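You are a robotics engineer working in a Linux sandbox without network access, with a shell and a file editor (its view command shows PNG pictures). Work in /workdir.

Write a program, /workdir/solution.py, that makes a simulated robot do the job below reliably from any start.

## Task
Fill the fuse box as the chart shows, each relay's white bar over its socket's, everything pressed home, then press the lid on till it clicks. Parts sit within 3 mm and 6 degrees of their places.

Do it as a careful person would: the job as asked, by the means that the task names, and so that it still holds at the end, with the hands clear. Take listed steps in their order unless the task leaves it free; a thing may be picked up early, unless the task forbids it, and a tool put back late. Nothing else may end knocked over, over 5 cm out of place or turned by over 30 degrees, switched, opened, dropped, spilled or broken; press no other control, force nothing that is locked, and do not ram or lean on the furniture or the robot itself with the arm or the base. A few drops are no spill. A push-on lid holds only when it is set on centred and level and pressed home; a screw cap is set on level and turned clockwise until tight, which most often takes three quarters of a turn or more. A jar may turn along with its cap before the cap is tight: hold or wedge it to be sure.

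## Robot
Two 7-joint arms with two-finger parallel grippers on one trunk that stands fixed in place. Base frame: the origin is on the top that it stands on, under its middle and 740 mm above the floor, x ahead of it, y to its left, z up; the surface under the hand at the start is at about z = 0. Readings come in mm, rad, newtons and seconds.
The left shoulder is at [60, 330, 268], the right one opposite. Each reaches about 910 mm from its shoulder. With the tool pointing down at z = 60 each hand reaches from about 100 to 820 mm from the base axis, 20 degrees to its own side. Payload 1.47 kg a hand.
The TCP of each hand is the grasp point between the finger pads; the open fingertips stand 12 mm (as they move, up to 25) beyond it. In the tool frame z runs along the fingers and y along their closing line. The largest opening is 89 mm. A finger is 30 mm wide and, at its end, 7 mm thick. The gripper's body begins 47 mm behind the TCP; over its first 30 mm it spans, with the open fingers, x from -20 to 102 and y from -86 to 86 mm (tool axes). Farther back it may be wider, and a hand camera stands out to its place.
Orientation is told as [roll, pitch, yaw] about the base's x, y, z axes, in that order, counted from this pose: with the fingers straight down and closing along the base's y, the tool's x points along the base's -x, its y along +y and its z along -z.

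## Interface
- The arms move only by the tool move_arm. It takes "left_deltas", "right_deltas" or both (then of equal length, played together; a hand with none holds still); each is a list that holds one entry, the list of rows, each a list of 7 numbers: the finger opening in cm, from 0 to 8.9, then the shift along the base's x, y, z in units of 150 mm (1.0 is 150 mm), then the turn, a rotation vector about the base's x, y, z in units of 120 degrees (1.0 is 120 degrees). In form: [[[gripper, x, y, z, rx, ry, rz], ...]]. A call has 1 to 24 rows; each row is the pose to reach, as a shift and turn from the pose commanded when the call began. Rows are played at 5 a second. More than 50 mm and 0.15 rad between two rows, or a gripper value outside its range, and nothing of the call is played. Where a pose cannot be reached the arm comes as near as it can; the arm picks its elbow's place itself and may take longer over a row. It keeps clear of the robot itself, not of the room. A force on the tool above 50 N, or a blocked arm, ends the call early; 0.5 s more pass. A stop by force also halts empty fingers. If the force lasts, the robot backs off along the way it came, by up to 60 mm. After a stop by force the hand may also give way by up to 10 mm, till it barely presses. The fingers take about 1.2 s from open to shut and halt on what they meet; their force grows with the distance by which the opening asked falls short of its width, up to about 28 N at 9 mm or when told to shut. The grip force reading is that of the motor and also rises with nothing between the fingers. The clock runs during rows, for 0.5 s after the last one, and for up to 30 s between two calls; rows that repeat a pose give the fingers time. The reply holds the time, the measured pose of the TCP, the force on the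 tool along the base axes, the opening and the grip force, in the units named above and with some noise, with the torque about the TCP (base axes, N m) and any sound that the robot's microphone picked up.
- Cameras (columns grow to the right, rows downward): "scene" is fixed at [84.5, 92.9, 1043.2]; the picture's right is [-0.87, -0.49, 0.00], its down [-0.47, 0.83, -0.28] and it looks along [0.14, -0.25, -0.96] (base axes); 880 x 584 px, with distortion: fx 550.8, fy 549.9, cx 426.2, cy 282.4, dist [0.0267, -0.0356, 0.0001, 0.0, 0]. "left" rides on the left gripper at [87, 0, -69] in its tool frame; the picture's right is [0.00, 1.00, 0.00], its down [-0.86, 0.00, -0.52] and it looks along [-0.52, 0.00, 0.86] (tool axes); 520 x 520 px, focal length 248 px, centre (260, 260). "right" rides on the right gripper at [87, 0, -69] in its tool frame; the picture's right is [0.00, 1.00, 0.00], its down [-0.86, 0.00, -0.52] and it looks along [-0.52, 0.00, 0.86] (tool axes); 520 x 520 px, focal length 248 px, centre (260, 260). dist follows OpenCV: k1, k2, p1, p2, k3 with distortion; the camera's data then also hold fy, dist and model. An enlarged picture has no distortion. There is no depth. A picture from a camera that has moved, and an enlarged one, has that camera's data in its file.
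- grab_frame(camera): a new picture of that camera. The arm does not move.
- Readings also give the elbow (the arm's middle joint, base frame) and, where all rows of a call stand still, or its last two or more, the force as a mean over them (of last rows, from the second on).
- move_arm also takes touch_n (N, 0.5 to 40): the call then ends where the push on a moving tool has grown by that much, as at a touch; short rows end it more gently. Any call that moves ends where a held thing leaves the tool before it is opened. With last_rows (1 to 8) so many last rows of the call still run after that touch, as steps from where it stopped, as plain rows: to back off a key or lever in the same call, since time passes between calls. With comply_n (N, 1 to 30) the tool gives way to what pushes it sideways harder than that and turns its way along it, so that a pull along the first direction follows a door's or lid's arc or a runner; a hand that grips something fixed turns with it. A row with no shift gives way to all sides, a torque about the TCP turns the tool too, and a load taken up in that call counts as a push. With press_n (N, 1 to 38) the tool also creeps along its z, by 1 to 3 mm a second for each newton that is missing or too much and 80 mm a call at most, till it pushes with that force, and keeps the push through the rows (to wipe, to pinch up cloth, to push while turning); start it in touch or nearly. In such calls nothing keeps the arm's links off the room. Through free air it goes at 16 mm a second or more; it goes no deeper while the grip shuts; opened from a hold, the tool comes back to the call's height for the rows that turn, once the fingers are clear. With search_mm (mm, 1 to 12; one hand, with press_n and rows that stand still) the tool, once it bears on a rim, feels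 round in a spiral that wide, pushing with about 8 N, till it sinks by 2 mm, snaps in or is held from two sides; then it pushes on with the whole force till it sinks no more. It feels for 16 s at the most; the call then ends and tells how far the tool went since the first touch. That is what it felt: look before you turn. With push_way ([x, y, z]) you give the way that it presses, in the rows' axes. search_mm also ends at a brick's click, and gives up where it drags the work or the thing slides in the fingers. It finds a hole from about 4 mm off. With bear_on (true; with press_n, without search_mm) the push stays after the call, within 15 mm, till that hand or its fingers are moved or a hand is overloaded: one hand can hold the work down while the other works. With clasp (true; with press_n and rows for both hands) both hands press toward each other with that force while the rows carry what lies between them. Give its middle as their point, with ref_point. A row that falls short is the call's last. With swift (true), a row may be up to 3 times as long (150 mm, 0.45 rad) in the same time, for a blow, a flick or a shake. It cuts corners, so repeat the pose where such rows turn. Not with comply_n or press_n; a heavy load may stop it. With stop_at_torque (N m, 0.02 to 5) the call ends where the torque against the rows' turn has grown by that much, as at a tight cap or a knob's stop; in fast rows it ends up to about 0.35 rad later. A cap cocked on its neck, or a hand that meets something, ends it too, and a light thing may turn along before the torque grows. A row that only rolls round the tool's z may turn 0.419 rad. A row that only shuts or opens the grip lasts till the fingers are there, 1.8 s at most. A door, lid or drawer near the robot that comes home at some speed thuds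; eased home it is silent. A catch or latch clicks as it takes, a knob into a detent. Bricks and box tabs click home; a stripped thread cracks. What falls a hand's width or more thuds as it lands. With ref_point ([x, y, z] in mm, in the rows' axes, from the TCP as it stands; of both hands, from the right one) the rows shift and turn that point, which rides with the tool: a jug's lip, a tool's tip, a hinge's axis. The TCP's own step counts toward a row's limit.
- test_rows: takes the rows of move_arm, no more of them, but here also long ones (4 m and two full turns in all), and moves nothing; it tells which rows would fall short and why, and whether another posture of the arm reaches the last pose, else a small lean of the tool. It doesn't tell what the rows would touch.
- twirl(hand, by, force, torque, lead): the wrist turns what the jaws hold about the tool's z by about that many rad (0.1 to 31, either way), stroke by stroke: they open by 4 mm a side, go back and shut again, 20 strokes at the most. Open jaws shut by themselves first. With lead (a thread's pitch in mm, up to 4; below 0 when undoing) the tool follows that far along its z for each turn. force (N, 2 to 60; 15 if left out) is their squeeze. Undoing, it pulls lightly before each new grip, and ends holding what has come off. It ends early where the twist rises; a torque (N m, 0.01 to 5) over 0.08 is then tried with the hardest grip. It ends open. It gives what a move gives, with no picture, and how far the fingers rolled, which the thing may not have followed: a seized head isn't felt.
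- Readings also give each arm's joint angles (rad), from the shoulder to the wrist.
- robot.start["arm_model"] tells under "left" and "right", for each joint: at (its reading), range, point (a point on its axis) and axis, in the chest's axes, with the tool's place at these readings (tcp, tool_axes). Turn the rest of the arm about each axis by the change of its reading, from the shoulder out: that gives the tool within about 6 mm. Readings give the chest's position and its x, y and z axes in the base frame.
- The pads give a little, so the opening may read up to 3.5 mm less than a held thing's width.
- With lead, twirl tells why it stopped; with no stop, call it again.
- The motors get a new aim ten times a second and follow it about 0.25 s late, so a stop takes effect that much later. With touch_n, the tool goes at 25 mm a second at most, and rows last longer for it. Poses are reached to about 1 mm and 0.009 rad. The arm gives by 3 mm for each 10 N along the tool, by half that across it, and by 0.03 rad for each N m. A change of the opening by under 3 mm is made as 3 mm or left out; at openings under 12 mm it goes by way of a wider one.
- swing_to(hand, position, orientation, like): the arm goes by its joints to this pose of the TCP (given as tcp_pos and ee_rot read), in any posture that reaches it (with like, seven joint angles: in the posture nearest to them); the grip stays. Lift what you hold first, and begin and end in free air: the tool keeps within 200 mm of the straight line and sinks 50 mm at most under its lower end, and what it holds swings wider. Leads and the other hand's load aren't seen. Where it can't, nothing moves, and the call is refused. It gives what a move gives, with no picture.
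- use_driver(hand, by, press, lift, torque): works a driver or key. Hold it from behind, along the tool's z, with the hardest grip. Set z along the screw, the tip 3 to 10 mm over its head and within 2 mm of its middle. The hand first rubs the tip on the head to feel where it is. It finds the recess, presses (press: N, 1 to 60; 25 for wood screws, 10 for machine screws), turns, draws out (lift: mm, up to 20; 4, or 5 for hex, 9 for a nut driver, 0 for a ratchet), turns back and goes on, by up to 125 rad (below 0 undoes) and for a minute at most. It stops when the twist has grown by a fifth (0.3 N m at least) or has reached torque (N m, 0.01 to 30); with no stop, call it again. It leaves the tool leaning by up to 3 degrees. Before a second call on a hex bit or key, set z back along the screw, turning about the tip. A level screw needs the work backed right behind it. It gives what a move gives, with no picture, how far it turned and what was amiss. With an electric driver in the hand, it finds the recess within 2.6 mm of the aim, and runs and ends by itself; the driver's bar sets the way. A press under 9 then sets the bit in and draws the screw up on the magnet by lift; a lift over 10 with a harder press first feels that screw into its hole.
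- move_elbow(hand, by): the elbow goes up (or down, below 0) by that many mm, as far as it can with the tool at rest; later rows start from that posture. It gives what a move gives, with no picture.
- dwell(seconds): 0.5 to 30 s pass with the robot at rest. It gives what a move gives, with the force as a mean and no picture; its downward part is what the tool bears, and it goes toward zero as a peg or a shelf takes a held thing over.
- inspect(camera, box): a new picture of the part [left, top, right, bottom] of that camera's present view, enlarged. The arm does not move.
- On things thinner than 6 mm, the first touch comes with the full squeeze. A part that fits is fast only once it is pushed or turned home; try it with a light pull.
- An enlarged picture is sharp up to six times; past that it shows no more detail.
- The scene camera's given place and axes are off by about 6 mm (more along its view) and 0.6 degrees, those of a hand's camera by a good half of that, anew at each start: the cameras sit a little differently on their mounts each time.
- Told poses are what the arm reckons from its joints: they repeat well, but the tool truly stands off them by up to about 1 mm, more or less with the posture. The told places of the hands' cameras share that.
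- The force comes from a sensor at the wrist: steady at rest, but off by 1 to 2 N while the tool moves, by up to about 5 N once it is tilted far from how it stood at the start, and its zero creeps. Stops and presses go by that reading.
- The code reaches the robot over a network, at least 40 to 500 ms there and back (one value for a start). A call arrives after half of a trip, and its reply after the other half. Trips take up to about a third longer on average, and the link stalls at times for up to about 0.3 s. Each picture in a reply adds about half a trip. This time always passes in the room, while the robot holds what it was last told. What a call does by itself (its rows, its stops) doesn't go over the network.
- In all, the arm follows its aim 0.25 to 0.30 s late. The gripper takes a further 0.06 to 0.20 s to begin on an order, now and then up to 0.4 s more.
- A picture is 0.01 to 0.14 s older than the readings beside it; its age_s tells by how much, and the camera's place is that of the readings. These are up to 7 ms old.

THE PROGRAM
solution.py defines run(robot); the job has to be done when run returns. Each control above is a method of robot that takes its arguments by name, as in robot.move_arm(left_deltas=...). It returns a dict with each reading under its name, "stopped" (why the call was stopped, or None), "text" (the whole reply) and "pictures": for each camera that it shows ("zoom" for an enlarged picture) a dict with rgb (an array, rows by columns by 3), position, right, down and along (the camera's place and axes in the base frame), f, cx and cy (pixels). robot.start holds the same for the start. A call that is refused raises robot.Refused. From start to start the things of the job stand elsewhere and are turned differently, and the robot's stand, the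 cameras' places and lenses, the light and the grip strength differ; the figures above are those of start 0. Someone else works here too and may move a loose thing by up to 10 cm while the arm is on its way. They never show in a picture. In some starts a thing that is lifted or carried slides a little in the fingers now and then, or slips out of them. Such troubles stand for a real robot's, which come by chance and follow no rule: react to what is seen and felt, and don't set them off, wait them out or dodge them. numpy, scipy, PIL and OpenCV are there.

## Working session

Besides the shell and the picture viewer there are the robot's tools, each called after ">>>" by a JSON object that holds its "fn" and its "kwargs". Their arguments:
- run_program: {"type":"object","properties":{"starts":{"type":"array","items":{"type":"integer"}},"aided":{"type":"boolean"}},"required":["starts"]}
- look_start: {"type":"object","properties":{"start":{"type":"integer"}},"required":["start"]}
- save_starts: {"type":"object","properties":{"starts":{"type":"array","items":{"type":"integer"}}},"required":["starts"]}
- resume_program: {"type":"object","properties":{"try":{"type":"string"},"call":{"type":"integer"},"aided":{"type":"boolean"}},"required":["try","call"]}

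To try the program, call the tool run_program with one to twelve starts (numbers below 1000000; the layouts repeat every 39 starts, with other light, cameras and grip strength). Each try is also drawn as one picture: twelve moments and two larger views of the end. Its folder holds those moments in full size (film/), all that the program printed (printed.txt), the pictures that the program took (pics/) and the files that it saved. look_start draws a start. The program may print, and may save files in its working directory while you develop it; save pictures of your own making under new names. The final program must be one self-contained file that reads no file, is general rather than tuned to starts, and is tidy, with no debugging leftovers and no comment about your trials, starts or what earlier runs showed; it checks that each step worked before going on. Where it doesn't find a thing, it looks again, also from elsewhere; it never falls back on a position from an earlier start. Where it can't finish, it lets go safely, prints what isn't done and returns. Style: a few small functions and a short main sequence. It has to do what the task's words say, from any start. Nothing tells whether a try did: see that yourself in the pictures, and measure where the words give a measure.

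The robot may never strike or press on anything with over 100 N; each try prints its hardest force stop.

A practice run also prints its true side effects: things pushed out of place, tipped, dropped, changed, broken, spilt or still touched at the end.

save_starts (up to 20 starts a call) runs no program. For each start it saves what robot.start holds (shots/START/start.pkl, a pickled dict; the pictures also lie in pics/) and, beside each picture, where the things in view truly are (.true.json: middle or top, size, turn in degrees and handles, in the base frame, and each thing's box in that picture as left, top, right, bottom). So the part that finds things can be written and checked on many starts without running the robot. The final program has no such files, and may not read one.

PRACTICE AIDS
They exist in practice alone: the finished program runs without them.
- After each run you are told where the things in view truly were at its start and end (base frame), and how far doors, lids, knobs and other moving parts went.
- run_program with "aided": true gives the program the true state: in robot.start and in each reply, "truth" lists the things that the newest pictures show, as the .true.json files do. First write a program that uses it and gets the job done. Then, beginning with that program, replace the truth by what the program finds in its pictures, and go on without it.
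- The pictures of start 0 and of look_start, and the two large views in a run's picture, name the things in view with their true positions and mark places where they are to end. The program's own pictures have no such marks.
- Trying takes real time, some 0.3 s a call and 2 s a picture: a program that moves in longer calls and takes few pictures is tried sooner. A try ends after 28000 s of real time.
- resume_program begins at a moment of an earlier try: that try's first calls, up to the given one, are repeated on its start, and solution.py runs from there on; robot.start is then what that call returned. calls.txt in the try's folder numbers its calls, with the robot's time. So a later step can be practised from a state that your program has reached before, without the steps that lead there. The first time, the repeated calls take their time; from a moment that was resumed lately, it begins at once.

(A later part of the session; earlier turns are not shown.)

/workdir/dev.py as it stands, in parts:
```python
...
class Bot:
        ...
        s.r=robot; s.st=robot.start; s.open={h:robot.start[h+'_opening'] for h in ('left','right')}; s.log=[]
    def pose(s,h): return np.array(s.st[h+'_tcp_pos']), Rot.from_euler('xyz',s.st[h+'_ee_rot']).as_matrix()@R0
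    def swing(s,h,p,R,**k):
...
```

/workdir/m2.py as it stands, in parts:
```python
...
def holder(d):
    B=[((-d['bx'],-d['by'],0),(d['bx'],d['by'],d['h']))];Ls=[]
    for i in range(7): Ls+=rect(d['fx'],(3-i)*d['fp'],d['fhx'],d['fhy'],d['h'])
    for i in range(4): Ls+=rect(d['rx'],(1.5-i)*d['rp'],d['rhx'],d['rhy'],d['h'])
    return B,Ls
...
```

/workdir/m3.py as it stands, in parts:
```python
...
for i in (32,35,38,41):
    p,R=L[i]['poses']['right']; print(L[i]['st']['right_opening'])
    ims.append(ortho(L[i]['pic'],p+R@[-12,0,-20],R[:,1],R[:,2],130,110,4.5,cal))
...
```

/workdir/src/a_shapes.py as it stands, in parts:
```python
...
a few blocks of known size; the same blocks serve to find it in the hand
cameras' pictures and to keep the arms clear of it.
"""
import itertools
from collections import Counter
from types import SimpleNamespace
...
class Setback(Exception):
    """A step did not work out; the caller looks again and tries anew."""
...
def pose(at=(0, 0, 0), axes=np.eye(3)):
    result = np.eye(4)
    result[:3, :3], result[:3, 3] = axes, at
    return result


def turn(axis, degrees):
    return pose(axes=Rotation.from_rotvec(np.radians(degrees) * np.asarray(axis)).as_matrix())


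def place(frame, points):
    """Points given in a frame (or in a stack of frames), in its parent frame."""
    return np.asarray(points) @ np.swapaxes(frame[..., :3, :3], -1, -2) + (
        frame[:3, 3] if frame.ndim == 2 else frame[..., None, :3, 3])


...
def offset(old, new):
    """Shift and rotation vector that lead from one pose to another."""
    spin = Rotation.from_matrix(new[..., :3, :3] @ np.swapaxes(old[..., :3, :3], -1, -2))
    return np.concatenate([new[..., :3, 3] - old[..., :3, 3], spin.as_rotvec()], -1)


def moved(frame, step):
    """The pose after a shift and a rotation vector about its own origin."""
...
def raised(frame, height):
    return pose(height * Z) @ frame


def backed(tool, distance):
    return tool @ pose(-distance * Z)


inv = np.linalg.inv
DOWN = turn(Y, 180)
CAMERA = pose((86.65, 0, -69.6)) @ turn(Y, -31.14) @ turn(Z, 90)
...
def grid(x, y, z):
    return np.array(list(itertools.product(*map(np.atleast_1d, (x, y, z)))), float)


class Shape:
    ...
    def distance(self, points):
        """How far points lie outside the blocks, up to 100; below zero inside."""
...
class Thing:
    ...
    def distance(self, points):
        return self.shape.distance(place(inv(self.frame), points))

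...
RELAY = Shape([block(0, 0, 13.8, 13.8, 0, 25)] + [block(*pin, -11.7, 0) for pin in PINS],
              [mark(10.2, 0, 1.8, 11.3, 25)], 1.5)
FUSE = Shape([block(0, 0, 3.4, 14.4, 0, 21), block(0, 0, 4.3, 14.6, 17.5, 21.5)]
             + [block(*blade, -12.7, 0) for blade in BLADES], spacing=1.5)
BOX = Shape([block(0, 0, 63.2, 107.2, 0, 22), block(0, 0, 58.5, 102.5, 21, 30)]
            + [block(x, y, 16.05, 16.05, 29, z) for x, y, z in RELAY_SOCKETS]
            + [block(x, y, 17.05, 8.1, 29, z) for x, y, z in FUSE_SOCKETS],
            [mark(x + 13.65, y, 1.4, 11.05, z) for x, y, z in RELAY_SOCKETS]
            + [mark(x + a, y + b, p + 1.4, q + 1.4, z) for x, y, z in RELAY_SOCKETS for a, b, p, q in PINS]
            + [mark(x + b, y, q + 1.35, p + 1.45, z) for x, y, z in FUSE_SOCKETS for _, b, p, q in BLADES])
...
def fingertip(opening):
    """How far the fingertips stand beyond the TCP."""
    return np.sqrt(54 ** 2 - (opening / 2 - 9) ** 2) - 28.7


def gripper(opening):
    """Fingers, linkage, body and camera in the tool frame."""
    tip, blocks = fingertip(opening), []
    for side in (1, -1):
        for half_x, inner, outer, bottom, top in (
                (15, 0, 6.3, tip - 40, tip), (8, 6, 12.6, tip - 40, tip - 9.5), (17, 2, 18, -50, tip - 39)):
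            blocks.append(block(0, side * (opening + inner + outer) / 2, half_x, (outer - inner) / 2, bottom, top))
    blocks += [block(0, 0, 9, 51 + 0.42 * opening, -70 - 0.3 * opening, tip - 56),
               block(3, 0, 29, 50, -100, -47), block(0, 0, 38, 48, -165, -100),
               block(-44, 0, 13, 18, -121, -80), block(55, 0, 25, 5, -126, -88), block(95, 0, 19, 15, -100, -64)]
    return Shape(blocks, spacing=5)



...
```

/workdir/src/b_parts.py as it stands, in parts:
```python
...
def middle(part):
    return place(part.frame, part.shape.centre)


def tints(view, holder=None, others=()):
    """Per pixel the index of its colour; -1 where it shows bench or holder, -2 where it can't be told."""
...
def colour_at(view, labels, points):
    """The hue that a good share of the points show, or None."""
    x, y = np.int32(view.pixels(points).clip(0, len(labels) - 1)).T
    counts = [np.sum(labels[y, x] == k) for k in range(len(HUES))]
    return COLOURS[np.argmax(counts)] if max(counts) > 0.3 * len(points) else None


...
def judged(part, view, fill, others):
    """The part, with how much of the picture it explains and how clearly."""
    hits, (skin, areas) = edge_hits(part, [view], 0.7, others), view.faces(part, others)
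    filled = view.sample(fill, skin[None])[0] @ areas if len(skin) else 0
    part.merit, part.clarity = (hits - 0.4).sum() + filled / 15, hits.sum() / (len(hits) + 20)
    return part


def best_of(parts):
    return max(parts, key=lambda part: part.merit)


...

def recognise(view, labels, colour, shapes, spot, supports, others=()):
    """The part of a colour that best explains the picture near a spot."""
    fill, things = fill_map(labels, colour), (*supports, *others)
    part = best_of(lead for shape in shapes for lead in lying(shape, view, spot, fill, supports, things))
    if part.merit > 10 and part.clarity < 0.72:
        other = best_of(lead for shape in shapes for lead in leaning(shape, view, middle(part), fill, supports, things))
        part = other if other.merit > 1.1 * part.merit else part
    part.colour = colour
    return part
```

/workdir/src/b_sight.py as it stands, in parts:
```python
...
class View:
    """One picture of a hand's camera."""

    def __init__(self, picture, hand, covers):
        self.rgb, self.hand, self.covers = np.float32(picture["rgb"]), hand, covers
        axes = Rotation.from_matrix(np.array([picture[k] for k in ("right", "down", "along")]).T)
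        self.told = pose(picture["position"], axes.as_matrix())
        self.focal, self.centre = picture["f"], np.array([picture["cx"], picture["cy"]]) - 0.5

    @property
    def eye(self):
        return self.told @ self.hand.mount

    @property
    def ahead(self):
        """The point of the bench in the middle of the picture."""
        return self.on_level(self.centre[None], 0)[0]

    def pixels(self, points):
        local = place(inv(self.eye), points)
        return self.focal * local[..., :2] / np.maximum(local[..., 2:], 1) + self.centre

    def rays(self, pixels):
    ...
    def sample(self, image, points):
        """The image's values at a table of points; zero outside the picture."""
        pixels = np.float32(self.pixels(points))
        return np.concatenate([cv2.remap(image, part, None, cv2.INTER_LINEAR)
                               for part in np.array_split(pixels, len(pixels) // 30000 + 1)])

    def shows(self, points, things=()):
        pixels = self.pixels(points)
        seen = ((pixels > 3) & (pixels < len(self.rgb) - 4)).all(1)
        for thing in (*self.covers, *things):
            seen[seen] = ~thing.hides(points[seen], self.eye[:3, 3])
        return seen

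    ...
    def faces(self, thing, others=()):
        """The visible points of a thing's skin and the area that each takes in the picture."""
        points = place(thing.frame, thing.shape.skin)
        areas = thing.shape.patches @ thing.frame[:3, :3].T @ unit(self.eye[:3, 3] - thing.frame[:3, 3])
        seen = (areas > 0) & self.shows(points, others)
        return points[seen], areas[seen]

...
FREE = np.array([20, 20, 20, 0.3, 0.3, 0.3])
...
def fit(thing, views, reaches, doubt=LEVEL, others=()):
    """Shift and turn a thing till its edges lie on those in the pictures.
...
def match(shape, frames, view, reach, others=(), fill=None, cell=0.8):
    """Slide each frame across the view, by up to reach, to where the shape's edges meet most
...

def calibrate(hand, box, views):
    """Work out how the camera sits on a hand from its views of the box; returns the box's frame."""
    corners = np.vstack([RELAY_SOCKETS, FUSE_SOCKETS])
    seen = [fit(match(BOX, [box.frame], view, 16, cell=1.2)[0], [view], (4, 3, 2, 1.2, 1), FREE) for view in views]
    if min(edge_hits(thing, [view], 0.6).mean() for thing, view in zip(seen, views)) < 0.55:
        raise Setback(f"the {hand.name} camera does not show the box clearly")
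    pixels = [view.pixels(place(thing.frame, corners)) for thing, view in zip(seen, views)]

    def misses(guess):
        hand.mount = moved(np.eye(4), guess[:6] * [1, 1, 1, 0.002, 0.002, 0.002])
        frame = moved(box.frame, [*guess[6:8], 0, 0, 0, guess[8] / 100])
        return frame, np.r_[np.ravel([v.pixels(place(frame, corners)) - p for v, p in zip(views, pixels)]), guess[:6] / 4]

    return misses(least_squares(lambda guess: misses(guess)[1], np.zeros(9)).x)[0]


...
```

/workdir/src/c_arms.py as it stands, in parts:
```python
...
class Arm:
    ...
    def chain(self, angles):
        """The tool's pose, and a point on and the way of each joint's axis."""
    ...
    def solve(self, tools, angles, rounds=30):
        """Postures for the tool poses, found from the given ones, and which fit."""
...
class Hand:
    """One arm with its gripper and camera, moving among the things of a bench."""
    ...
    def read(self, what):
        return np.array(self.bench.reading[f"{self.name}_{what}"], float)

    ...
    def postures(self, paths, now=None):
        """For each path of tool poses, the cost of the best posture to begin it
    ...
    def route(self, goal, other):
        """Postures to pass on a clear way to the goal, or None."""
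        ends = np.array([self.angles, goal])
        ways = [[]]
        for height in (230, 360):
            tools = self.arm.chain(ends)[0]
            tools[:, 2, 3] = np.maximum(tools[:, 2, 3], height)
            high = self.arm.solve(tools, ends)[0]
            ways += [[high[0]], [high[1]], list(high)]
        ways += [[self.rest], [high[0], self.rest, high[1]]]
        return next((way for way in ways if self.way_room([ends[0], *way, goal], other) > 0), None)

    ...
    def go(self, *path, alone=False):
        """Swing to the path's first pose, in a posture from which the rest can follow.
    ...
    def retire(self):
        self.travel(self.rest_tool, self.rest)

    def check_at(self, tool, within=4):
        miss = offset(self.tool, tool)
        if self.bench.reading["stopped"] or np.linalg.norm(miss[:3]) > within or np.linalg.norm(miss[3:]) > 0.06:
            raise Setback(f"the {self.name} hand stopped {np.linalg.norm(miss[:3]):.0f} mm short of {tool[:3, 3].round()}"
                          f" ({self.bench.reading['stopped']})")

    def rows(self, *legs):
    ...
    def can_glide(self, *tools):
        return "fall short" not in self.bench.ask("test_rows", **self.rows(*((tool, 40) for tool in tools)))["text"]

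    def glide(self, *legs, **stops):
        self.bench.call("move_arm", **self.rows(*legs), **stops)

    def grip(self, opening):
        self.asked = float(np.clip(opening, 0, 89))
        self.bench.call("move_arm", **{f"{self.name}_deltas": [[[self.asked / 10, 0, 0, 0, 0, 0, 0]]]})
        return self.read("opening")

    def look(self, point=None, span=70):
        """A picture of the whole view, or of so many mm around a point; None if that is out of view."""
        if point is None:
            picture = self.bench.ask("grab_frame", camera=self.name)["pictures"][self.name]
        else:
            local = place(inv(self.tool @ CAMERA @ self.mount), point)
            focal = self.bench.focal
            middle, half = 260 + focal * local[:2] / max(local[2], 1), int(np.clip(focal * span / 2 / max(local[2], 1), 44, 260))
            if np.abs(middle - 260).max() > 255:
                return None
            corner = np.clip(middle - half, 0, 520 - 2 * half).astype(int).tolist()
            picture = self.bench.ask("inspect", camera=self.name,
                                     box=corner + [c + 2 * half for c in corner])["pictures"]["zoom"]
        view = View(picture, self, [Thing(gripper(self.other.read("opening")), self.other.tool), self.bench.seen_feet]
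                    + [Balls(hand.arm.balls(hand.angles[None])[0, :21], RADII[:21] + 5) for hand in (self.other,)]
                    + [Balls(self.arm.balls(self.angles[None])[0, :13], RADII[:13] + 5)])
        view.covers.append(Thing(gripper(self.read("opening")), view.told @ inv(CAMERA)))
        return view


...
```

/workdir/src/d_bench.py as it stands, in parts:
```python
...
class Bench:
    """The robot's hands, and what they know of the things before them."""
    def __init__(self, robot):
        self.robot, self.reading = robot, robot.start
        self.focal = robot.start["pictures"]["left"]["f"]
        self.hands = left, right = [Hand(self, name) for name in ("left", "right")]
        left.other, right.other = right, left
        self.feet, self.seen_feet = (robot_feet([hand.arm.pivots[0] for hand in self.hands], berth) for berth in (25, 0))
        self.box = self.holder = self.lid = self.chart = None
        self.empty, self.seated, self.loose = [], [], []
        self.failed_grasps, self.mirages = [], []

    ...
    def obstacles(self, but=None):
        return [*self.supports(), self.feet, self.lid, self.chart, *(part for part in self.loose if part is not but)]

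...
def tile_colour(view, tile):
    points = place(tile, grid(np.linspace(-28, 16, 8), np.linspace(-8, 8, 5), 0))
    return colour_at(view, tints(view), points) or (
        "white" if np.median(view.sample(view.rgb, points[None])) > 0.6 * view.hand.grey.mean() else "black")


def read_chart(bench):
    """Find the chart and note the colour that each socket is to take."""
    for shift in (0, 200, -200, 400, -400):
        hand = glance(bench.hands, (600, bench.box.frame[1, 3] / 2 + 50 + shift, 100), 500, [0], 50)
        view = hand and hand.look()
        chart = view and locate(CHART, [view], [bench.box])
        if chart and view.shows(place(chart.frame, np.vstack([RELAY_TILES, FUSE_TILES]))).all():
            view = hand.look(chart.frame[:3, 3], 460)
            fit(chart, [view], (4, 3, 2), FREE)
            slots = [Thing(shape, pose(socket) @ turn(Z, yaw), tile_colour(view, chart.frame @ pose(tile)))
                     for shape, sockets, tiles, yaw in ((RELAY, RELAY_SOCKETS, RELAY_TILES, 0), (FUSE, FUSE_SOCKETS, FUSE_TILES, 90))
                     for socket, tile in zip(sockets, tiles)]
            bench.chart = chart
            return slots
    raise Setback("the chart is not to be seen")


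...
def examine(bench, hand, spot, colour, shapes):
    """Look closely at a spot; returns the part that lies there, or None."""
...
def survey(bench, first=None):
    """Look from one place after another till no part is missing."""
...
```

```bash
cd /workdir; sed -i 's/> 0.6 \* view.hand.grey.mean() else/> view.hand.grey.mean() else/' src/d_bench.py
cat > src/e_plan.py <<'E'


# -------------------------------------------------------- choosing a grasp

TIP = fingertip(29)
# Heights on a part's body: up to where the first hand's pads reach, and down to where the second's.
FOOT_GRIP, HEAD_GRIP = 8, 10.5
# How far the tool stands back to look at what it will grip, and how high it is when the arm swings.
STAND_OFF, TRAVEL_HEIGHT = 65, 160


def grasp(approach, closing, point):
    """The tool's pose with the middle of its fingertips at a point."""
    return backed(pose(point, np.array([np.cross(closing, approach), closing, approach]).T), TIP)


def sides(shape):
    return [Y, -Y] if shape is FUSE else [Y, -Y, X, -X]


def head_grasps(part):
    """Grasps from which a part can be plugged in."""
    return [part.frame @ grasp(-Z, side, 8 * Z) for side in sides(part.shape)]


def foot_grasps(part):
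    """Grasps that leave a part's head free for the other hand."""
    depth = min(part.shape.high[0, 0], 6)
    return [part.frame @ tool for side in sides(part.shape) for tool in [grasp(Z, side, FOOT_GRIP * Z)] + [
        grasp(way, side, depth * way + (FOOT_GRIP - 15) * Z) for way in (np.cross(side, Z), np.cross(Z, side))]]


def rough_grasps(part):
    """Grasps of any turn and lean, good enough to take a part to a better place."""
    points, tools = place(part.frame, part.shape.points), []
    for yaw, lean, slide in itertools.product(range(0, 360, 15), (0, 15, -15, 30, -30), (0, 7, -7, 13, -13)):
        tool = pose(middle(part)) @ turn(Z, yaw) @ turn(Y, lean) @ DOWN @ pose((slide, 0, 4 - TIP))
        across = points @ tool[:3, 1]
        tools.append(pose(((across.max() + across.min()) / 2 - tool[:3, 3] @ tool[:3, 1]) * tool[:3, 1]) @ tool)
    return tools


def off_bench(tool):
    """The tool, raised as far as it must be to keep its fingertips off the bench."""
    return raised(tool, max(0, 0.7 - place(tool, grid([-15, 15], [-22, 22], TIP))[:, 2].min()))


def way_down(tool):
    """The poses by which the tool comes to a grasp."""
    near = backed(tool, STAND_OFF)
    return [raised(near, max(0, TRAVEL_HEIGHT - near[2, 3])), near, tool]


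def clearance(tool, openings, things):
    """The least room between the things and the gripper, on its way in and as it shuts."""
    points = np.vstack([place(backed(tool, back), gripper(openings[0]).points) for back in (0, 25)]
                       + [place(tool, gripper(openings[1]).points)])
    return min([thing.distance(points).min() for thing in things] + [points[:, 2].min() + 5])


def rate_grasp(bench, part, tool, kind):
    """A plan for a grasp, with the opening that suits it and a cost for its risks."""
    tool = off_bench(tool)
    local = place(inv(tool) @ part.frame, np.vstack([part.shape.points, part.shape.skin]))
    body = local[len(part.shape.points):]
    width, covered = np.ptp(local[:, 1]), np.mean((np.abs(body[:, 0]) < 15) & (body[:, 2] < TIP))
    plan = SimpleNamespace(part=part, tool=tool, kind=kind, width=width, cost=np.inf)
    if tool[2, 2] < -0.55 and covered > 0.2:
        plan.cost = 15 * sum(np.linalg.norm(offset(tool, failed) * [1, 1, 1, 40, 40, 40]) < 12 for failed in bench.failed_grasps)
        plan.cost += {"plug": 0, "pass": 2, "shift": 14 + 8 * (1 - covered) + (width - 28) / 2.5}[kind] + 12 * (1 + tool[2, 2])
    return plan


def add_room(bench, plan):
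    """Choose how wide the fingers open, and add to the cost as far as they are hemmed in."""
    things = bench.obstacles(but=plan.part)
    risks = []
    for play in (6.5, 4.5, 3):
        room = clearance(plan.tool, (round(plan.width + 2 * play), round(plan.width)), things)
        risks.append((max(0, 4 - room) ** 2 + 0.35 * (6.5 - play) ** 2 if room > -1.5 else np.inf, round(plan.width + 2 * play)))
        if not -5 < room < 4:
            break
    plan.cost, plan.opening = plan.cost + min(risks)[0], min(risks)[1]


def seats(bench, held):
    """Each empty socket for a held part, with a tool pose that seats the part in it."""
    return [(slot, slot.frame @ turn(Z, yaw) @ inv(held.frame)) for slot in bench.empty
            for yaw in ((0, 180) if held.shape is FUSE else (0,)) if (slot.shape, slot.colour) == (held.shape, held.colour)]


def add_hand(bench, plan):
    """Choose the arm that reaches a grasp best, and the socket too if it is to plug the part in."""
    costs = [hand.postures([way_down(plan.tool)])[0][0] for hand in bench.hands]
    if plan.kind == "plug":
        held = Thing(plan.part.shape, inv(plan.tool) @ plan.part.frame, plan.part.colour)
        ways = [way_down(tool) for _, tool in seats(bench, held)]
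        costs = [cost + hand.postures(ways)[0].min() / 2 if ways else np.inf for cost, hand in zip(costs, bench.hands)]
    plan.cost, plan.hand = plan.cost + min(costs), bench.hands[np.argmin(costs)]


def best_plan(bench, parts):
    """The least risky way to take up one of the parts. Plans are worked out only as far as they stay in the lead."""
    plans = [rate_grasp(bench, part, tool, kind) for part in parts
             for kind, tools in (("plug", head_grasps(part)), ("pass", foot_grasps(part))) for tool in tools]
    best = None
    for rough in (False, True):
        if rough and (best is None or best.cost > 20):
            plans = [rate_grasp(bench, part, tool, "shift") for part in parts for tool in rough_grasps(part)]
        elif rough:
            break
        for plan in sorted(plans, key=lambda plan: plan.cost):
            for refine in (add_room, add_hand):
                if plan.cost < (best.cost - 2 if best else np.inf):
                    refine(bench, plan)
                else:
                    break
            else:
                best = plan if plan.cost < (best.cost if best else np.inf) else best
    if best is None:
        raise Setback("there is no way to grip " + " or ".join(map(title, parts)))
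    return best


def title(part):
    return f"the {part.colour} {'fuse' if part.shape is FUSE else 'relay'}"
E
cat > src/f_acts.py <<'E'


# ----------------------------------------------------------- moving parts

def read_bar(view, frame):
    """A relay's frame, turned so that its white bar lies where the picture shows it."""
    frames = [frame @ turn(Z, yaw) for yaw in (0, 90, 180, 270)]
    points = np.array([place(turned, grid([9.6, 10.2, 10.8], np.linspace(-7, 7, 8), 25)) for turned in frames])
    whiteness = np.median(view.sample(view.rgb, points).min(2), 1)
    return frames[np.argmax(whiteness)], np.sort(whiteness)[-1] / np.sort(whiteness)[-2]


def look_again(bench, plan):
    """From just above a grasp, find its part anew."""
    old = plan.part
    bench.loose.remove(old)
    part = examine(bench, plan.hand, middle(old), old.colour, [old.shape])
    if part is None:
        bench.mirages = bench.mirages[-2:] + [(old.colour, middle(old))]
        raise Setback(f"{title(old)} is no longer where it was seen")
    bench.loose.append(part)
    return part


def approach(bench, parts):
    """Bring a hand over one of the parts; returns a plan that a close look bears out."""
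    plan = best_plan(bench, parts)
    for _ in range(3):
        hand, (high, near, _) = plan.hand, way_down(plan.tool)
        bench.last_place = middle(plan.part)
        bench.failed_grasps.append(plan.tool)
        hand.go(high, near, plan.tool)
        if not hand.can_glide(near, plan.tool):
            raise Setback(f"the {hand.name} arm can't get down to {title(plan.part)}")
        hand.asked = plan.opening
        hand.glide((near, 25))
        bench.failed_grasps.pop()
        plan = best_plan(bench, [look_again(bench, plan)])
        step = offset(near, backed(plan.tool, STAND_OFF))
        if plan.hand is hand and np.linalg.norm(step[:3]) < 20 and np.linalg.norm(step[3:]) < 0.3:
            return plan
        hand.glide((high, 30))
    raise Setback(f"{title(plan.part)} looks different each time")


def pick(bench, plan):
    hand, part, (high, near, tool) = plan.hand, plan.part, way_down(plan.tool)
    bench.failed_grasps.append(tool)
    hand.asked = plan.opening
    hand.glide((backed(tool, 45), 20))
    hand.glide((tool, 8), touch_n=6)
    hand.check_at(tool, 2.5, may_touch=True)
    width = hand.grip(0)
    if not (24 < width < plan.width + 2 if plan.kind == "shift" else abs(width - plan.width) < 2.5):
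        hand.grip(plan.opening)
        raise Setback(f"the fingers shut to {width:.1f} mm on {title(part)}")
    bench.loose.remove(part)
    hand.held, hand.level = Thing(part.shape, inv(hand.tool) @ part.frame, part.colour), hand.tool
    hand.glide((near, 15), (high, 30))
    hand.check_holding()
    bench.failed_grasps.pop()


def set_down(bench, hand):
    """Lay the held part on a free spot of the bench."""
    spots = grid(np.arange(120, 480, 20), np.arange(-300, 301, 20), 10)
    room = np.min([thing.distance(spots) for thing in bench.obstacles()], 0)
    costs = 3 * np.maximum(75 - room, 0) + np.linalg.norm(spots - (400, 0, 0), axis=1) / 6
    tools = []
    for spot, yaw in itertools.product(spots[np.argsort(costs)[:9:4]], range(0, 360, 45)):
        tool = turn(Z, yaw) @ hand.level
        points = place(tool @ hand.held.frame, hand.held.shape.points)
        tools.append(off_bench(pose(np.r_[spot[:2] - points.mean(0)[:2], -points[:, 2].min()]) @ tool))
    opening = min(89, round(hand.read("opening") + 14))
    costs = hand.postures([way_down(tool) for tool in tools])[0]
    costs += [max(0, 8 - clearance(tool, (opening, opening), bench.obstacles())) * 3 for tool in tools]
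    high, near, tool = way_down(tools[np.argmin(costs)])
    hand.go(high, near, tool)
    hand.check_holding()
    hand.glide((backed(tool, 25), 25))
    hand.glide((raised(tool, -0.5), 6), touch_n=3)
    bench.loose.append(Thing(hand.held.shape, hand.tool @ hand.held.frame, hand.held.colour))
    hand.let_go(opening)
    hand.glide((near, 15), (high, 30))


def find_in_hand(hand, view, others=()):
    """Correct the pose of a held part by a picture; it may have slid or turned between the pads."""
    held, tool = hand.held, hand.tool
    centre = pose(held.shape.centre)
    frames = [moved(tool @ held.frame @ centre, np.r_[0, 0, 0, np.radians(angle) * tool[:3, 1]]) @ inv(centre)
              for angle in range(-24, 25, 4)]
    blank = 0 * view.rgb[..., 0]
    leads = [Thing(held.shape, tool @ held.frame)] + match(held.shape, frames, view, 9, others, cell=0.5)[:3]
    part = best_of(judged(fit(lead, [view], (2, 1.2, 0.8, 0.6), FREE / 5, others), view, blank, others) for lead in leads)
    if part.clarity < 0.5:
        raise Setback(f"{title(held)} does not show clearly in the {hand.name} hand")
    held.frame = inv(tool) @ part.frame
    held.colour = colour_at(view, tints(view), view.faces(part, others)[0]) or held.colour
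    return part.frame


def meeting(bench, giver):
    """Tool poses in which one hand offers its part and the other takes it by the head."""
    taker, held, options = giver.other, giver.held, []
    lean = np.degrees(np.arccos(np.clip(-held.frame[2, 2], -1, 1))) / 2
    for spot, heading, yaw, side in itertools.product(((380, 0, 180), (310, 0, 200)), (0, 25, -25), (90, -90), sides(held.shape)):
        offer = turn(Z, heading) @ turn(X, -giver.side * lean) @ turn(Z, yaw) @ DOWN
        offer = pose(spot - (offer @ held.frame)[:3, 3]) @ offer
        take = offer @ held.frame @ grasp(-Z, side, HEAD_GRIP * Z)
        if (take[1, 2] * giver.side > 0.3 and abs(take[:3, 1] @ offer[:3, 1]) > 0.7
                and np.linalg.norm((take @ CAMERA - offer @ CAMERA)[:3, 3]) > 110):
            options.append((offer, take, side, abs(heading) / 15 + (380 - spot[0]) / 70))
    offers, takes, _, costs = zip(*options)
    costs = costs + giver.postures([[offer] for offer in offers])[0] + taker.postures(
        [[backed(take, STAND_OFF), take] for take in takes])[0]
    return options[np.argmin(costs)][:3]


def hand_over(bench, giver):
    """Pass a part to the other hand, which takes it by the head."""
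    taker, (offer, take, side) = giver.other, meeting(bench, giver)
    giver.go(offer)
    giver.check_holding()
    taker.grip(42)
    taker.go(backed(take, STAND_OFF), take, alone=True)
    view = taker.look(place(giver.tool @ giver.held.frame, giver.held.shape.centre), 75)
    frame = find_in_hand(giver, view)
    fingers = [Thing(gripper(29), giver.tool)]
    for depth in np.arange(HEAD_GRIP - 2, 15, 0.5):
        take = frame @ grasp(-Z, side, depth * Z)
        if clearance(take, (29, 29), fingers) > 2.4:
            break
    if giver.held.shape is RELAY:
        frame = read_bar(view, frame)[0]
    taker.glide((backed(take, 30), 20))
    taker.glide((take, 8), touch_n=8)
    if abs(taker.grip(0) - giver.read("opening")) > 2.5:
        raise Setback(f"the {taker.name} hand did not get hold of {title(giver.held)}")
    taker.held = Thing(giver.held.shape, inv(taker.tool) @ frame, giver.held.colour)
    taker.level = DOWN
    giver.let_go(44)
    giver.glide((backed(giver.tool, STAND_OFF + 15), 20))
    taker.check_holding()
    return taker


def box_as_seen(bench, hand, point):
    """The correction that takes the box's known place to where a hand's camera sees it just now."""
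    view = hand.look(point, 210)
    others = bench.seated + ([Thing(hand.held.shape, hand.tool @ hand.held.frame)] if hand.held else [])
    box = fit(Thing(BOX, bench.box.frame), [view], (3, 2, 1.2, 0.8), np.array([3, 3, 2, 0.004, 0.004, 0.02]), others)
    return box.frame @ inv(bench.box.frame)


def plug_in(bench, hand):
    """Set the held part into its socket and press it home."""
    options = seats(bench, hand.held)
    if not options:
        raise Setback(f"no socket is left for {title(hand.held)}")
    slot, tool = options[np.argmin(hand.postures([way_down(tool) for _, tool in options])[0])]
    seat = tool @ hand.held.frame
    high, near, _ = way_down(tool)
    hand.go(high, near, tool)
    hand.check_holding()
    hand.glide((raised(tool, 45), 25))
    find_in_hand(hand, hand.look(place(hand.tool @ hand.held.frame, 4 * Z), 60))
    if hand.held.colour != slot.colour:
        raise Setback(f"the part in the hand turns out to be {title(hand.held)}")
    seat = box_as_seen(bench, hand, seat[:3, 3] + 20 * Z) @ seat
    tool = seat @ inv(hand.held.frame)
    hand.glide((raised(tool, 30), 10), (raised(tool, 15), 8), (raised(tool, 15), 8))
    hand.check_holding()
    hand.glide((hand.tool, 1), press_n=19, search_mm=3.5)
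    depth = (tool[2, 3] - hand.tool[2, 3])
    if depth < -9:
        raise Setback(f"{title(slot)} did not go into its socket")
    hand.let_go(round(hand.read("opening") + 9))
    hand.glide((raised(tool, 45), 15))
    bench.empty.remove(slot)
    bench.seated.append(slot)
    hand.glide((high, 30))


def place_next(bench, shape):
    """Take one part of a shape a step nearer to its socket."""
    def candidates():
        return [part for part in bench.loose if part.shape is shape
                and any((slot.shape, slot.colour) == (shape, part.colour) for slot in bench.empty)]

    survey(bench, bench.last_place)
    if not candidates():
        raise Setback("a part is not to be found")
    plan = approach(bench, candidates())
    pick(bench, plan)
    if plan.kind == "shift":
        set_down(bench, plan.hand)
    else:
        plug_in(bench, hand_over(bench, plan.hand) if plan.kind == "pass" else plan.hand)


# ---------------------------------------------------------------- the lid

def close_lid(bench):
    pass


# ----------------------------------------------------------- the whole job

def recover(bench):
    """After a setback, bring both hands up and empty."""
    for hand in sorted(bench.hands, key=lambda hand: hand.held is not None):
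        if hand.held and hand.read("opening") < 5:
            bench.last_place, hand.held = hand.tool[:3, 3], None
        if not hand.held and hand.read("finger_force") > 5:
            hand.grip(max(42, hand.read("opening") + 10))
        if hand.tool[2, 3] < TRAVEL_HEIGHT - 10 or hand.other.held:
            high, near, _ = way_down(hand.tool)
            hand.glide((near, 15), (high, 30))
        if hand.held:
            set_down(bench, hand)


def persist(step, bench, *arguments, tries=4):
    """Run a step, anew after each setback; tells whether it worked."""
    for attempt in range(tries):
        try:
            if attempt:
                recover(bench)
            step(bench, *arguments)
            return True
        except Setback as setback:
            print("Setback:", setback)
    return False


def run(robot):
    cv2.setNumThreads(1)
    bench = Bench(robot)
    if persist(get_bearings, bench):
        for shape in (RELAY, FUSE):
            for _ in range(20):
                if not any(slot.shape is shape for slot in bench.empty) or not persist(place_next, bench, shape):
                    break
    persist(recover, bench)
    for hand in bench.hands:
        hand.retire()
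    print("Not done:", [title(slot) for slot in bench.empty])
E
python3 - <<'E'
def sub(f,a,b):
    s=open(f).read(); assert a in s,(f,a); open(f,'w').write(s.replace(a,b))
f='/workdir/src/c_arms.py'
sub(f,'''    def check_at(self, tool, within=4):
        miss = offset(self.tool, tool)
        if self.bench.reading["stopped"] or np.linalg.norm(miss[:3]) > within or np.linalg.norm(miss[3:]) > 0.06:
            raise Setback(f"the {self.name} hand stopped {np.linalg.norm(miss[:3]):.0f} mm short of {tool[:3, 3].round()}"
                          f" ({self.bench.reading['stopped']})")
''','''    def check_at(self, tool, within=4, may_touch=False):
        miss = offset(self.tool, tool)
        if np.linalg.norm(miss[:3]) > within or np.linalg.norm(miss[3:]) > 0.06:
            raise Setback(f"the {self.name} hand stopped {np.linalg.norm(miss[:3]):.0f} mm short of {tool[:3, 3].round()}"
                          f" ({self.bench.reading['stopped']})")

    def check_holding(self):
        if self.read("opening") < 5:
            raise Setback(f"the {self.name} hand lost what it held")
''')
sub(f,'''    def look(self''','''    def let_go(self, opening):
        self.held = None
        self.grip(opening)

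    def look(self''')
sub(f,'''        for height in (230, 360):
            tools = self.arm.chain(ends)[0]
            tools[:, 2, 3] = np.maximum(tools[:, 2, 3], height)
            high = self.arm.solve(tools, ends)[0]
            ways += [[high[0]], [high[1]], list(high)]
        ways += [[self.rest], [high[0], self.rest, high[1]]]
''','''        for height in (230, 360, 480):
            tools = self.arm.chain(ends)[0]
            tools[:, 2, 3] = np.maximum(tools[:, 2, 3], height)
            high, across = self.arm.solve(tools, ends)[0], self.arm.solve(tools[1:], ends[:1])[0]
            ways += [[high[0]], [high[1]], list(high), [across[0], high[1]]]
        ways += [[self.rest], [high[0], self.rest, high[1]]]
''')
sub('/workdir/src/a_shapes.py','def gripper(opening):','@functools.cache\ndef gripper(opening):')
sub('/workdir/src/a_shapes.py','import itertools\n','import functools\nimport itertools\n')
sub(f,'gripper(self.other.read("opening"))','gripper(round(self.other.opening))')
sub(f,'gripper(self.read("opening"))','gripper(round(self.opening))')
sub(f,'''    @property
    def angles(self):''','''    @property
    def opening(self):
        return self.bench.reading[f"{self.name}_opening"]

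    @property
    def angles(self):''')
sub(f,'self.read("opening")','self.opening')
sub('/workdir/src/f_acts.py','.read("opening")','.opening')
sub('/workdir/src/d_bench.py','self.failed_grasps, self.mirages = [], []','self.failed_grasps, self.mirages, self.last_place = [], [], None')
E
cat > src/x_dev.py <<'E'


# ---- development hooks (not part of the final program)
import time as _time, pickle as _pickle, traceback as _tb
np.set_printoptions(precision=1, suppress=True, linewidth=190)
_log = open('trace.txt', 'w'); _B = SimpleNamespace(b=None, n=0, calls=0, truth=[], views=[])
def T(*a): print(f"[{_B.calls} {_B.b.reading['clock']:.0f}s]", *a, file=_log, flush=True)
_print = print
def print(*a, **k):
    _print(*a, **k)
    if 'file' not in k: T('PRINT', *a)
def _ang(f): return np.degrees(Rotation.from_matrix(f[:3, :3]).as_euler('ZYX'))
_ask = Bench.ask
def ask(self, control, **a):
    _B.b = self; _B.calls += 1
    r = _ask(self, control, **a)
    if r.get('truth'): _B.truth = r['truth']
    if r.get('pictures'): _B.n += 1
    if control == 'move_arm' and (len(a) > 1 or r['stopped'] or 'heard' in r['text']) and not ('left_deltas' in a and 'right_deltas' in a):
        h = 'left' if 'left_deltas' in a else 'right'
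        extra = [l for l in r['text'].split('\n') if not l.startswith(('left', 'right', 'clock', 'chest')) and 'stopped' not in l]
        T(' move', h, {k: v for k, v in a.items() if 'deltas' not in k}, np.array(r[h + '_tcp_pos']), 'F', np.array(r[h + '_wrist_force']), 'open', r[h + '_opening'], r['stopped'], extra)
    elif r.get('stopped') or 'heard' in r['text']: T(' ', control, r['stopped'], [l for l in r['text'].split('\n') if 'heard' in l])
    return r
Bench.ask = ask
_look = Hand.look
def look(self, *a):
    v = _look(self, *a)
    if v: v.n = _B.calls; v.truth = _B.truth; _B.view = v
    return v
Hand.look = look
def _draw(v, things, tag, others=()):
    im = np.uint8(v.rgb[:, :, ::-1]).copy()
    for t in things:
        p = place(t.frame, t.shape.points); p = p[v.shows(p, (t, *others))]
        for x, y in v.pixels(p): cv2.circle(im, (int(x * 16), int(y * 16)), 14, (0, 0, 255), -1, cv2.LINE_AA, 4)
    cv2.putText(im, f'{v.n} {tag}', (4, 18), 0, 0.65, (0, 255, 255), 2); cv2.imwrite(f'o{v.n:04d}_{tag.split()[0]}.jpg', im, [1, 85])
def _keep(v, **k):
    _pickle.dump(dict(rgb=np.uint8(v.rgb), told=v.told, focal=v.focal, centre=v.centre, mount=v.hand.mount, grey=v.hand.grey, truth=v.truth,
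        tools=[h.tool for h in (v.hand, v.hand.other)], open=[v.hand.opening, v.hand.other.opening], **k), open(f'k{v.n:04d}.pkl', 'wb'))
def _err(shape, frame):
    c = place(frame, (0, 0, 4.45 if shape is FUSE else 6.65))
    t = min(_B.truth, key=lambda t: np.linalg.norm(t['centre'] - c), default=None)
    return f"vs {t['name']} {c - t['centre']} tilt {t.get('tilt')}" if t else ''
def _wrap(name, after):
    f = globals()[name]
    def g(*a, **k):
        t0 = _time.process_time(); r = f(*a, **k); after(r, _time.process_time() - t0, *a); return r
    globals()[name] = g
def _rec(p, dt, view, labels, colour, shapes, spot, supports, others):
    T('  recognise', title(p), middle(p), _ang(p.frame), f'merit {p.merit:.0f} {p.clarity:.2f} {dt:.1f}s', _err(p.shape, p.frame) if p.merit > 20 else '')
    _draw(view, [p], f'rec {colour} {p.merit:.0f} {p.clarity:.2f}', supports)
    if 20 < p.merit and p.clarity < 0.7: _keep(view, colour=colour, spot=spot, box=_B.b.box.frame, holder=_B.b.holder.frame)
_wrap('recognise', _rec)
_wrap('best_plan', lambda p, dt, *a: T('plan', title(p.part), p.kind, p.hand.name, p.tool[:3, 3], _ang(p.tool @ DOWN), f'open {p.opening} w {p.width:.1f} cost {p.cost:.1f} {dt:.1f}s'))
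_wrap('calibrate', lambda f, dt, h, *a: T('calib', h.name, f[:3, 3], _ang(f), offset(np.eye(4), h.mount) * [1, 1, 1, 57, 57, 57]))
_wrap('read_chart', lambda s, dt, b: T('chart', [t.colour for t in s], b.chart.frame[:3, 3], 'lid', b.lid.frame[:2, 3]))
_wrap('read_bar', lambda r, dt, *a: T('  bar ratio', round(float(r[1]), 2)))
_wrap('box_as_seen', lambda c, dt, b, h, p: T('  box corr', place(c, p) - p, _ang(c)))
_wrap('meeting', lambda r, dt, *a: T('  meeting', r[0][:3, 3], _ang(r[0] @ DOWN), _ang(r[1] @ DOWN), f'{dt:.1f}s'))
_fih = find_in_hand
def find_in_hand(hand, view, others=()):
    old = hand.held.frame; _keep(view, held=old, fuse=hand.held.shape is FUSE, own=hand is view.hand)
    try: return _fih(hand, view, others)
    finally:
        p = Thing(hand.held.shape, hand.tool @ hand.held.frame); judged(p, view, 0 * view.rgb[..., 0], others)
        T('  in hand', hand.name, hand.held.frame[:3, 3], 'change', offset(old, hand.held.frame) * [1, 1, 1, 57, 57, 57], f'{p.clarity:.2f}', _err(p.shape, p.frame)); _draw(view, [p], f'held {p.clarity:.2f}')
_grip = Hand.grip
def grip(self, o):
    r = _grip(self, o)
    if o == 0: T(' grip', self.name, r, self.read('finger_force'), self.read('wrist_force'))
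    return r
Hand.grip = grip
_run = run
def run(robot):
    t0 = _time.time()
    try: _run(robot)
    except Exception: print(_tb.format_exc()[-900:])
    print('real', round(_time.time() - t0), 'cpu', round(_time.process_time()))
E
cat > build.sh <<'E'
cd /workdir; cat src/a_shapes.py src/b_sight.py src/b_parts.py src/c_arms.py src/d_bench.py src/e_plan.py src/f_acts.py $* > solution.py; python3 -m py_compile solution.py; python3 -m pyflakes solution.py 2>/dev/null; wc -l solution.py
E
sh build.sh src/x_dev.py; python3 --version
```

```text
1411 solution.py
Python 3.13.15
```

>>> {"fn": "run_program", "kwargs": {"starts": [1,3,7], "aided": true}}

```text
start 1: the program ran to its end; ended at 945 s after 514 calls; force stops 0; side effects: none; picture: runs/012_start1/film.png
truly, at the start (base frame, mm): yellow blade fuse middle [411.0, -344.0, 4.0], turned 154.0 degrees; red blade fuse middle [172.0, 152.0, 4.0], turned -130.0 degrees; green blade fuse middle [149.0, -184.0, 4.0], turned 21.0 degrees; blue blade fuse middle [141.0, -36.0, 4.0], turned -85.0 degrees; orange blade fuse middle [433.0, 86.0, 4.0], turned -19.0 degrees; green blade fuse middle [85.0, -39.0, 4.0], turned -151.0 degrees; white blade fuse middle [381.0, 93.0, 4.0], turned -149.0 degrees; lamp relay middle [422.0, -44.0, 19.0], turned -54.0 degrees; flasher relay middle [398.0, -127.0, 14.0], turned -27.0 degrees; lamp relay middle [73.0, -140.0, 19.0], turned -118.0 degrees; horn relay middle [82.0, 70.0, 19.0], turned 67.0 degrees; fuse box lid middle [235.0, -547.0, 39.0], turned -60.0 degrees; fuse chart middle [621.0, -298.0, 133.0], turned -108.0 degrees; black wire spool middle [715.0, 90.0, 35.0], turned 90.0 degrees; insulating tape middle [710.0, -600.0, 10.0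], turned -90.0 degrees
truly, at the end (base frame, mm): yellow blade fuse middle [245.0, -159.0, 50.0], turned 90.0 degrees; red blade fuse middle [245.0, -186.0, 50.0], turned 90.0 degrees; green blade fuse middle [245.0, -213.0, 50.0], turned 90.0 degrees; blue blade fuse middle [245.0, -240.0, 50.0], turned 90.0 degrees; orange blade fuse middle [245.0, -267.0, 50.0], turned 90.0 degrees; green blade fuse middle [245.0, -294.0, 50.0], turned -90.0 degrees; white blade fuse middle [245.0, -321.0, 50.0], turned 90.0 degrees; lamp relay middle [306.0, -265.0, 54.0], turned -90.0 degrees; flasher relay middle [307.0, -215.0, 53.0], turned -90.0 degrees; lamp relay middle [307.0, -165.0, 53.0], turned -90.0 degrees; horn relay middle [307.0, -315.0, 53.0], turned -90.0 degrees; fuse box lid middle [235.0, -547.0, 39.0], turned -60.0 degrees; notebook middle [660.0, 680.0, 7.0], turned -102.0 degrees; torch middle [700.0, -760.0, 22.0], turned -40.0 degrees; insulating tape middle [710.0, -600.0, 10.0], turned -90.0 degrees
solution.py:1380: UserWarning: Gimbal lock detected. Setting third angle to zero since it is not possible to uniquely determine all angles.
  t0 = _time.process_time(); r = f(*a, **k); after(r, _time.process_time() - t0, *a); return r
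Setback: swing_to was refused: it found no way there; nothing moved
Setback: swing_to was refused: it found no way there; nothing moved
Setback: swing_to was refused: it found no way there; nothing moved
Setback: swing_to was refused: it found no way there; nothing moved
Setback: swing_to was refused: it found no way there; nothing moved
Setback: swing_to was refused: it found no way there; nothing moved
Not done: []
real 1056 cpu 223

start 3: the program ran to its end; ended at 494 s after 269 calls; force stops 0; side effects: none; picture: runs/012_start3/film.png
truly, at the start (base frame, mm): yellow blade fuse middle [464.0, -154.0, 4.0], turned 139.0 degrees; red blade fuse middle [371.0, 10.0, 4.0], turned -149.0 degrees; green blade fuse middle [36.0, 102.0, 4.0], turned -22.0 degrees; blue blade fuse middle [168.0, 196.0, 4.0], turned -155.0 degrees; orange blade fuse middle [353.0, -84.0, 4.0], turned -77.0 degrees; green blade fuse middle [464.0, 151.0, 4.0], turned -3.0 degrees; white blade fuse middle [122.0, -58.0, 4.0], turned -179.0 degrees; lamp relay middle [176.0, 257.0, 19.0], turned -25.0 degrees; flasher relay middle [352.0, 70.0, 19.0], turned 134.0 degrees; lamp relay middle [355.0, 255.0, 19.0], turned 176.0 degrees; horn relay middle [393.0, -90.0, 14.0], turned -72.0 degrees; fuse box lid middle [248.0, -385.0, 39.0], turned -9.0 degrees; fuse chart middle [623.0, -180.0, 133.0], turned -91.0 degrees; insulating tape middle [710.0, -500.0, 10.0], turned -90.0 degrees; black wire spool middle [715.0, 190.0, 35.0], turned 90.0 degrees; yellow wire spool middle [735.0, 300.0, 35.0], turned 90.0 degrees
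truly, at the end (base frame, mm): yellow blade fuse middle [245.0, -59.0, 50.0], turned -90.0 degrees; red blade fuse middle [245.0, -86.0, 55.0], turned -90.0 degrees; green blade fuse middle [36.0, 102.0, 4.0], turned -22.0 degrees; blue blade fuse middle [245.0, -140.0, 50.0], turned 90.0 degrees; orange blade fuse middle [353.0, -84.0, 4.0], turned -77.0 degrees; green blade fuse middle [245.0, -113.0, 50.0], turned 90.0 degrees; white blade fuse middle [245.0, -221.0, 50.0], turned 90.0 degrees; lamp relay middle [165.0, 331.0, 19.0], turned 140.0 degrees; flasher relay middle [306.0, -115.0, 54.0], turned -90.0 degrees; lamp relay middle [306.0, -65.0, 57.0], turned -90.0 degrees; horn relay middle [393.0, -90.0, 14.0], turned -72.0 degrees; fuse box lid middle [248.0, -385.0, 39.0], turned -9.0 degrees; notebook middle [660.0, 780.0, 7.0], turned -102.0 degrees; torch middle [700.0, -660.0, 22.0], turned -40.0 degrees
Setback: swing_to was refused: it found no way there; nothing moved
Setback: swing_to was refused: it found no way there; nothing moved
Setback: swing_to was refused: it found no way there; nothing moved
Setback: swing_to was refused: it found no way there; nothing moved
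solution.py:1380: UserWarning: Gimbal lock detected. Setting third angle to zero since it is not possible to uniquely determine all angles.
  t0 = _time.process_time(); r = f(*a, **k); after(r, _time.process_time() - t0, *a); return r
Setback: swing_to was refused: it found no way there; nothing moved
Setback: the left arm has no clear way to [ 21. 107. 160.]
Setback: the left arm has no clear way to [ 21. 107. 160.]
Setback: the left arm has no clear way to [ 21. 107. 160.]
Setback: the left arm has no clear way to [ 21. 107. 160.]
Not done: ['the black relay', 'the blue relay', 'the orange fuse', 'the green fuse']
real 538 cpu 86

start 7: the program ran to its end; ended at 827 s after 423 calls; force stops 0; side effects: none; picture: runs/012_start7/film.png
truly, at the start (base frame, mm): yellow blade fuse middle [386.0, 219.0, 4.0], turned -162.0 degrees; red blade fuse middle [397.0, -85.0, 4.0], turned 144.0 degrees; green blade fuse middle [224.0, 279.0, 4.0], turned 139.0 degrees; blue blade fuse middle [402.0, -127.0, 4.0], turned 136.0 degrees; orange blade fuse middle [285.0, 235.0, 4.0], turned 158.0 degrees; green blade fuse middle [443.0, 146.0, 4.0], turned 64.0 degrees; white blade fuse middle [336.0, -61.0, 4.0], turned -80.0 degrees; lamp relay middle [160.0, 75.0, 19.0], turned 43.0 degrees; lamp relay middle [443.0, 35.0, 19.0], turned -175.0 degrees; horn relay middle [255.0, -52.0, 19.0], turned 120.0 degrees; fuse box lid middle [204.0, -468.0, 39.0], turned 96.0 degrees; fuse chart middle [552.0, -247.0, 133.0], turned -85.0 degrees; black wire spool middle [715.0, 140.0, 35.0], turned 90.0 degrees
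truly, at the end (base frame, mm): yellow blade fuse middle [245.0, -109.0, 52.0], turned 90.0 degrees; red blade fuse middle [245.0, -136.0, 50.0], turned 90.0 degrees; green blade fuse middle [245.0, -244.0, 50.0], turned 90.0 degrees; blue blade fuse middle [245.0, -190.0, 50.0], turned 90.0 degrees; orange blade fuse middle [245.0, -217.0, 50.0], turned -90.0 degrees; green blade fuse middle [245.0, -163.0, 50.0], turned 90.0 degrees; white blade fuse middle [245.0, -271.0, 50.0], turned 90.0 degrees; lamp relay middle [307.0, -115.0, 54.0], turned -90.0 degrees; flasher relay middle [306.0, -165.0, 54.0], turned -90.0 degrees; lamp relay middle [306.0, -216.0, 57.0], turned -90.0 degrees; horn relay middle [306.0, -265.0, 54.0], turned -90.0 degrees; fuse box lid middle [204.0, -468.0, 39.0], turned 96.0 degrees; notebook middle [660.0, 730.0, 7.0], turned -102.0 degrees; torch middle [700.0, -710.0, 22.0], turned -40.0 degrees
Setback: the black relay is no longer where it was seen
solution.py:1380: UserWarning: Gimbal lock detected. Setting third angle to zero since it is not possible to uniquely determine all angles.
  t0 = _time.process_time(); r = f(*a, **k); after(r, _time.process_time() - t0, *a); return r
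Setback: the left arm has no clear way to [436. 132. 160.]
Setback: swing_to was refused: it found no way there; nothing moved
Setback: swing_to was refused: it found no way there; nothing moved
Setback: the fingers shut to 0.0 mm on the green fuse
Setback: the green fuse is no longer where it was seen
Not done: []
real 865 cpu 143
```

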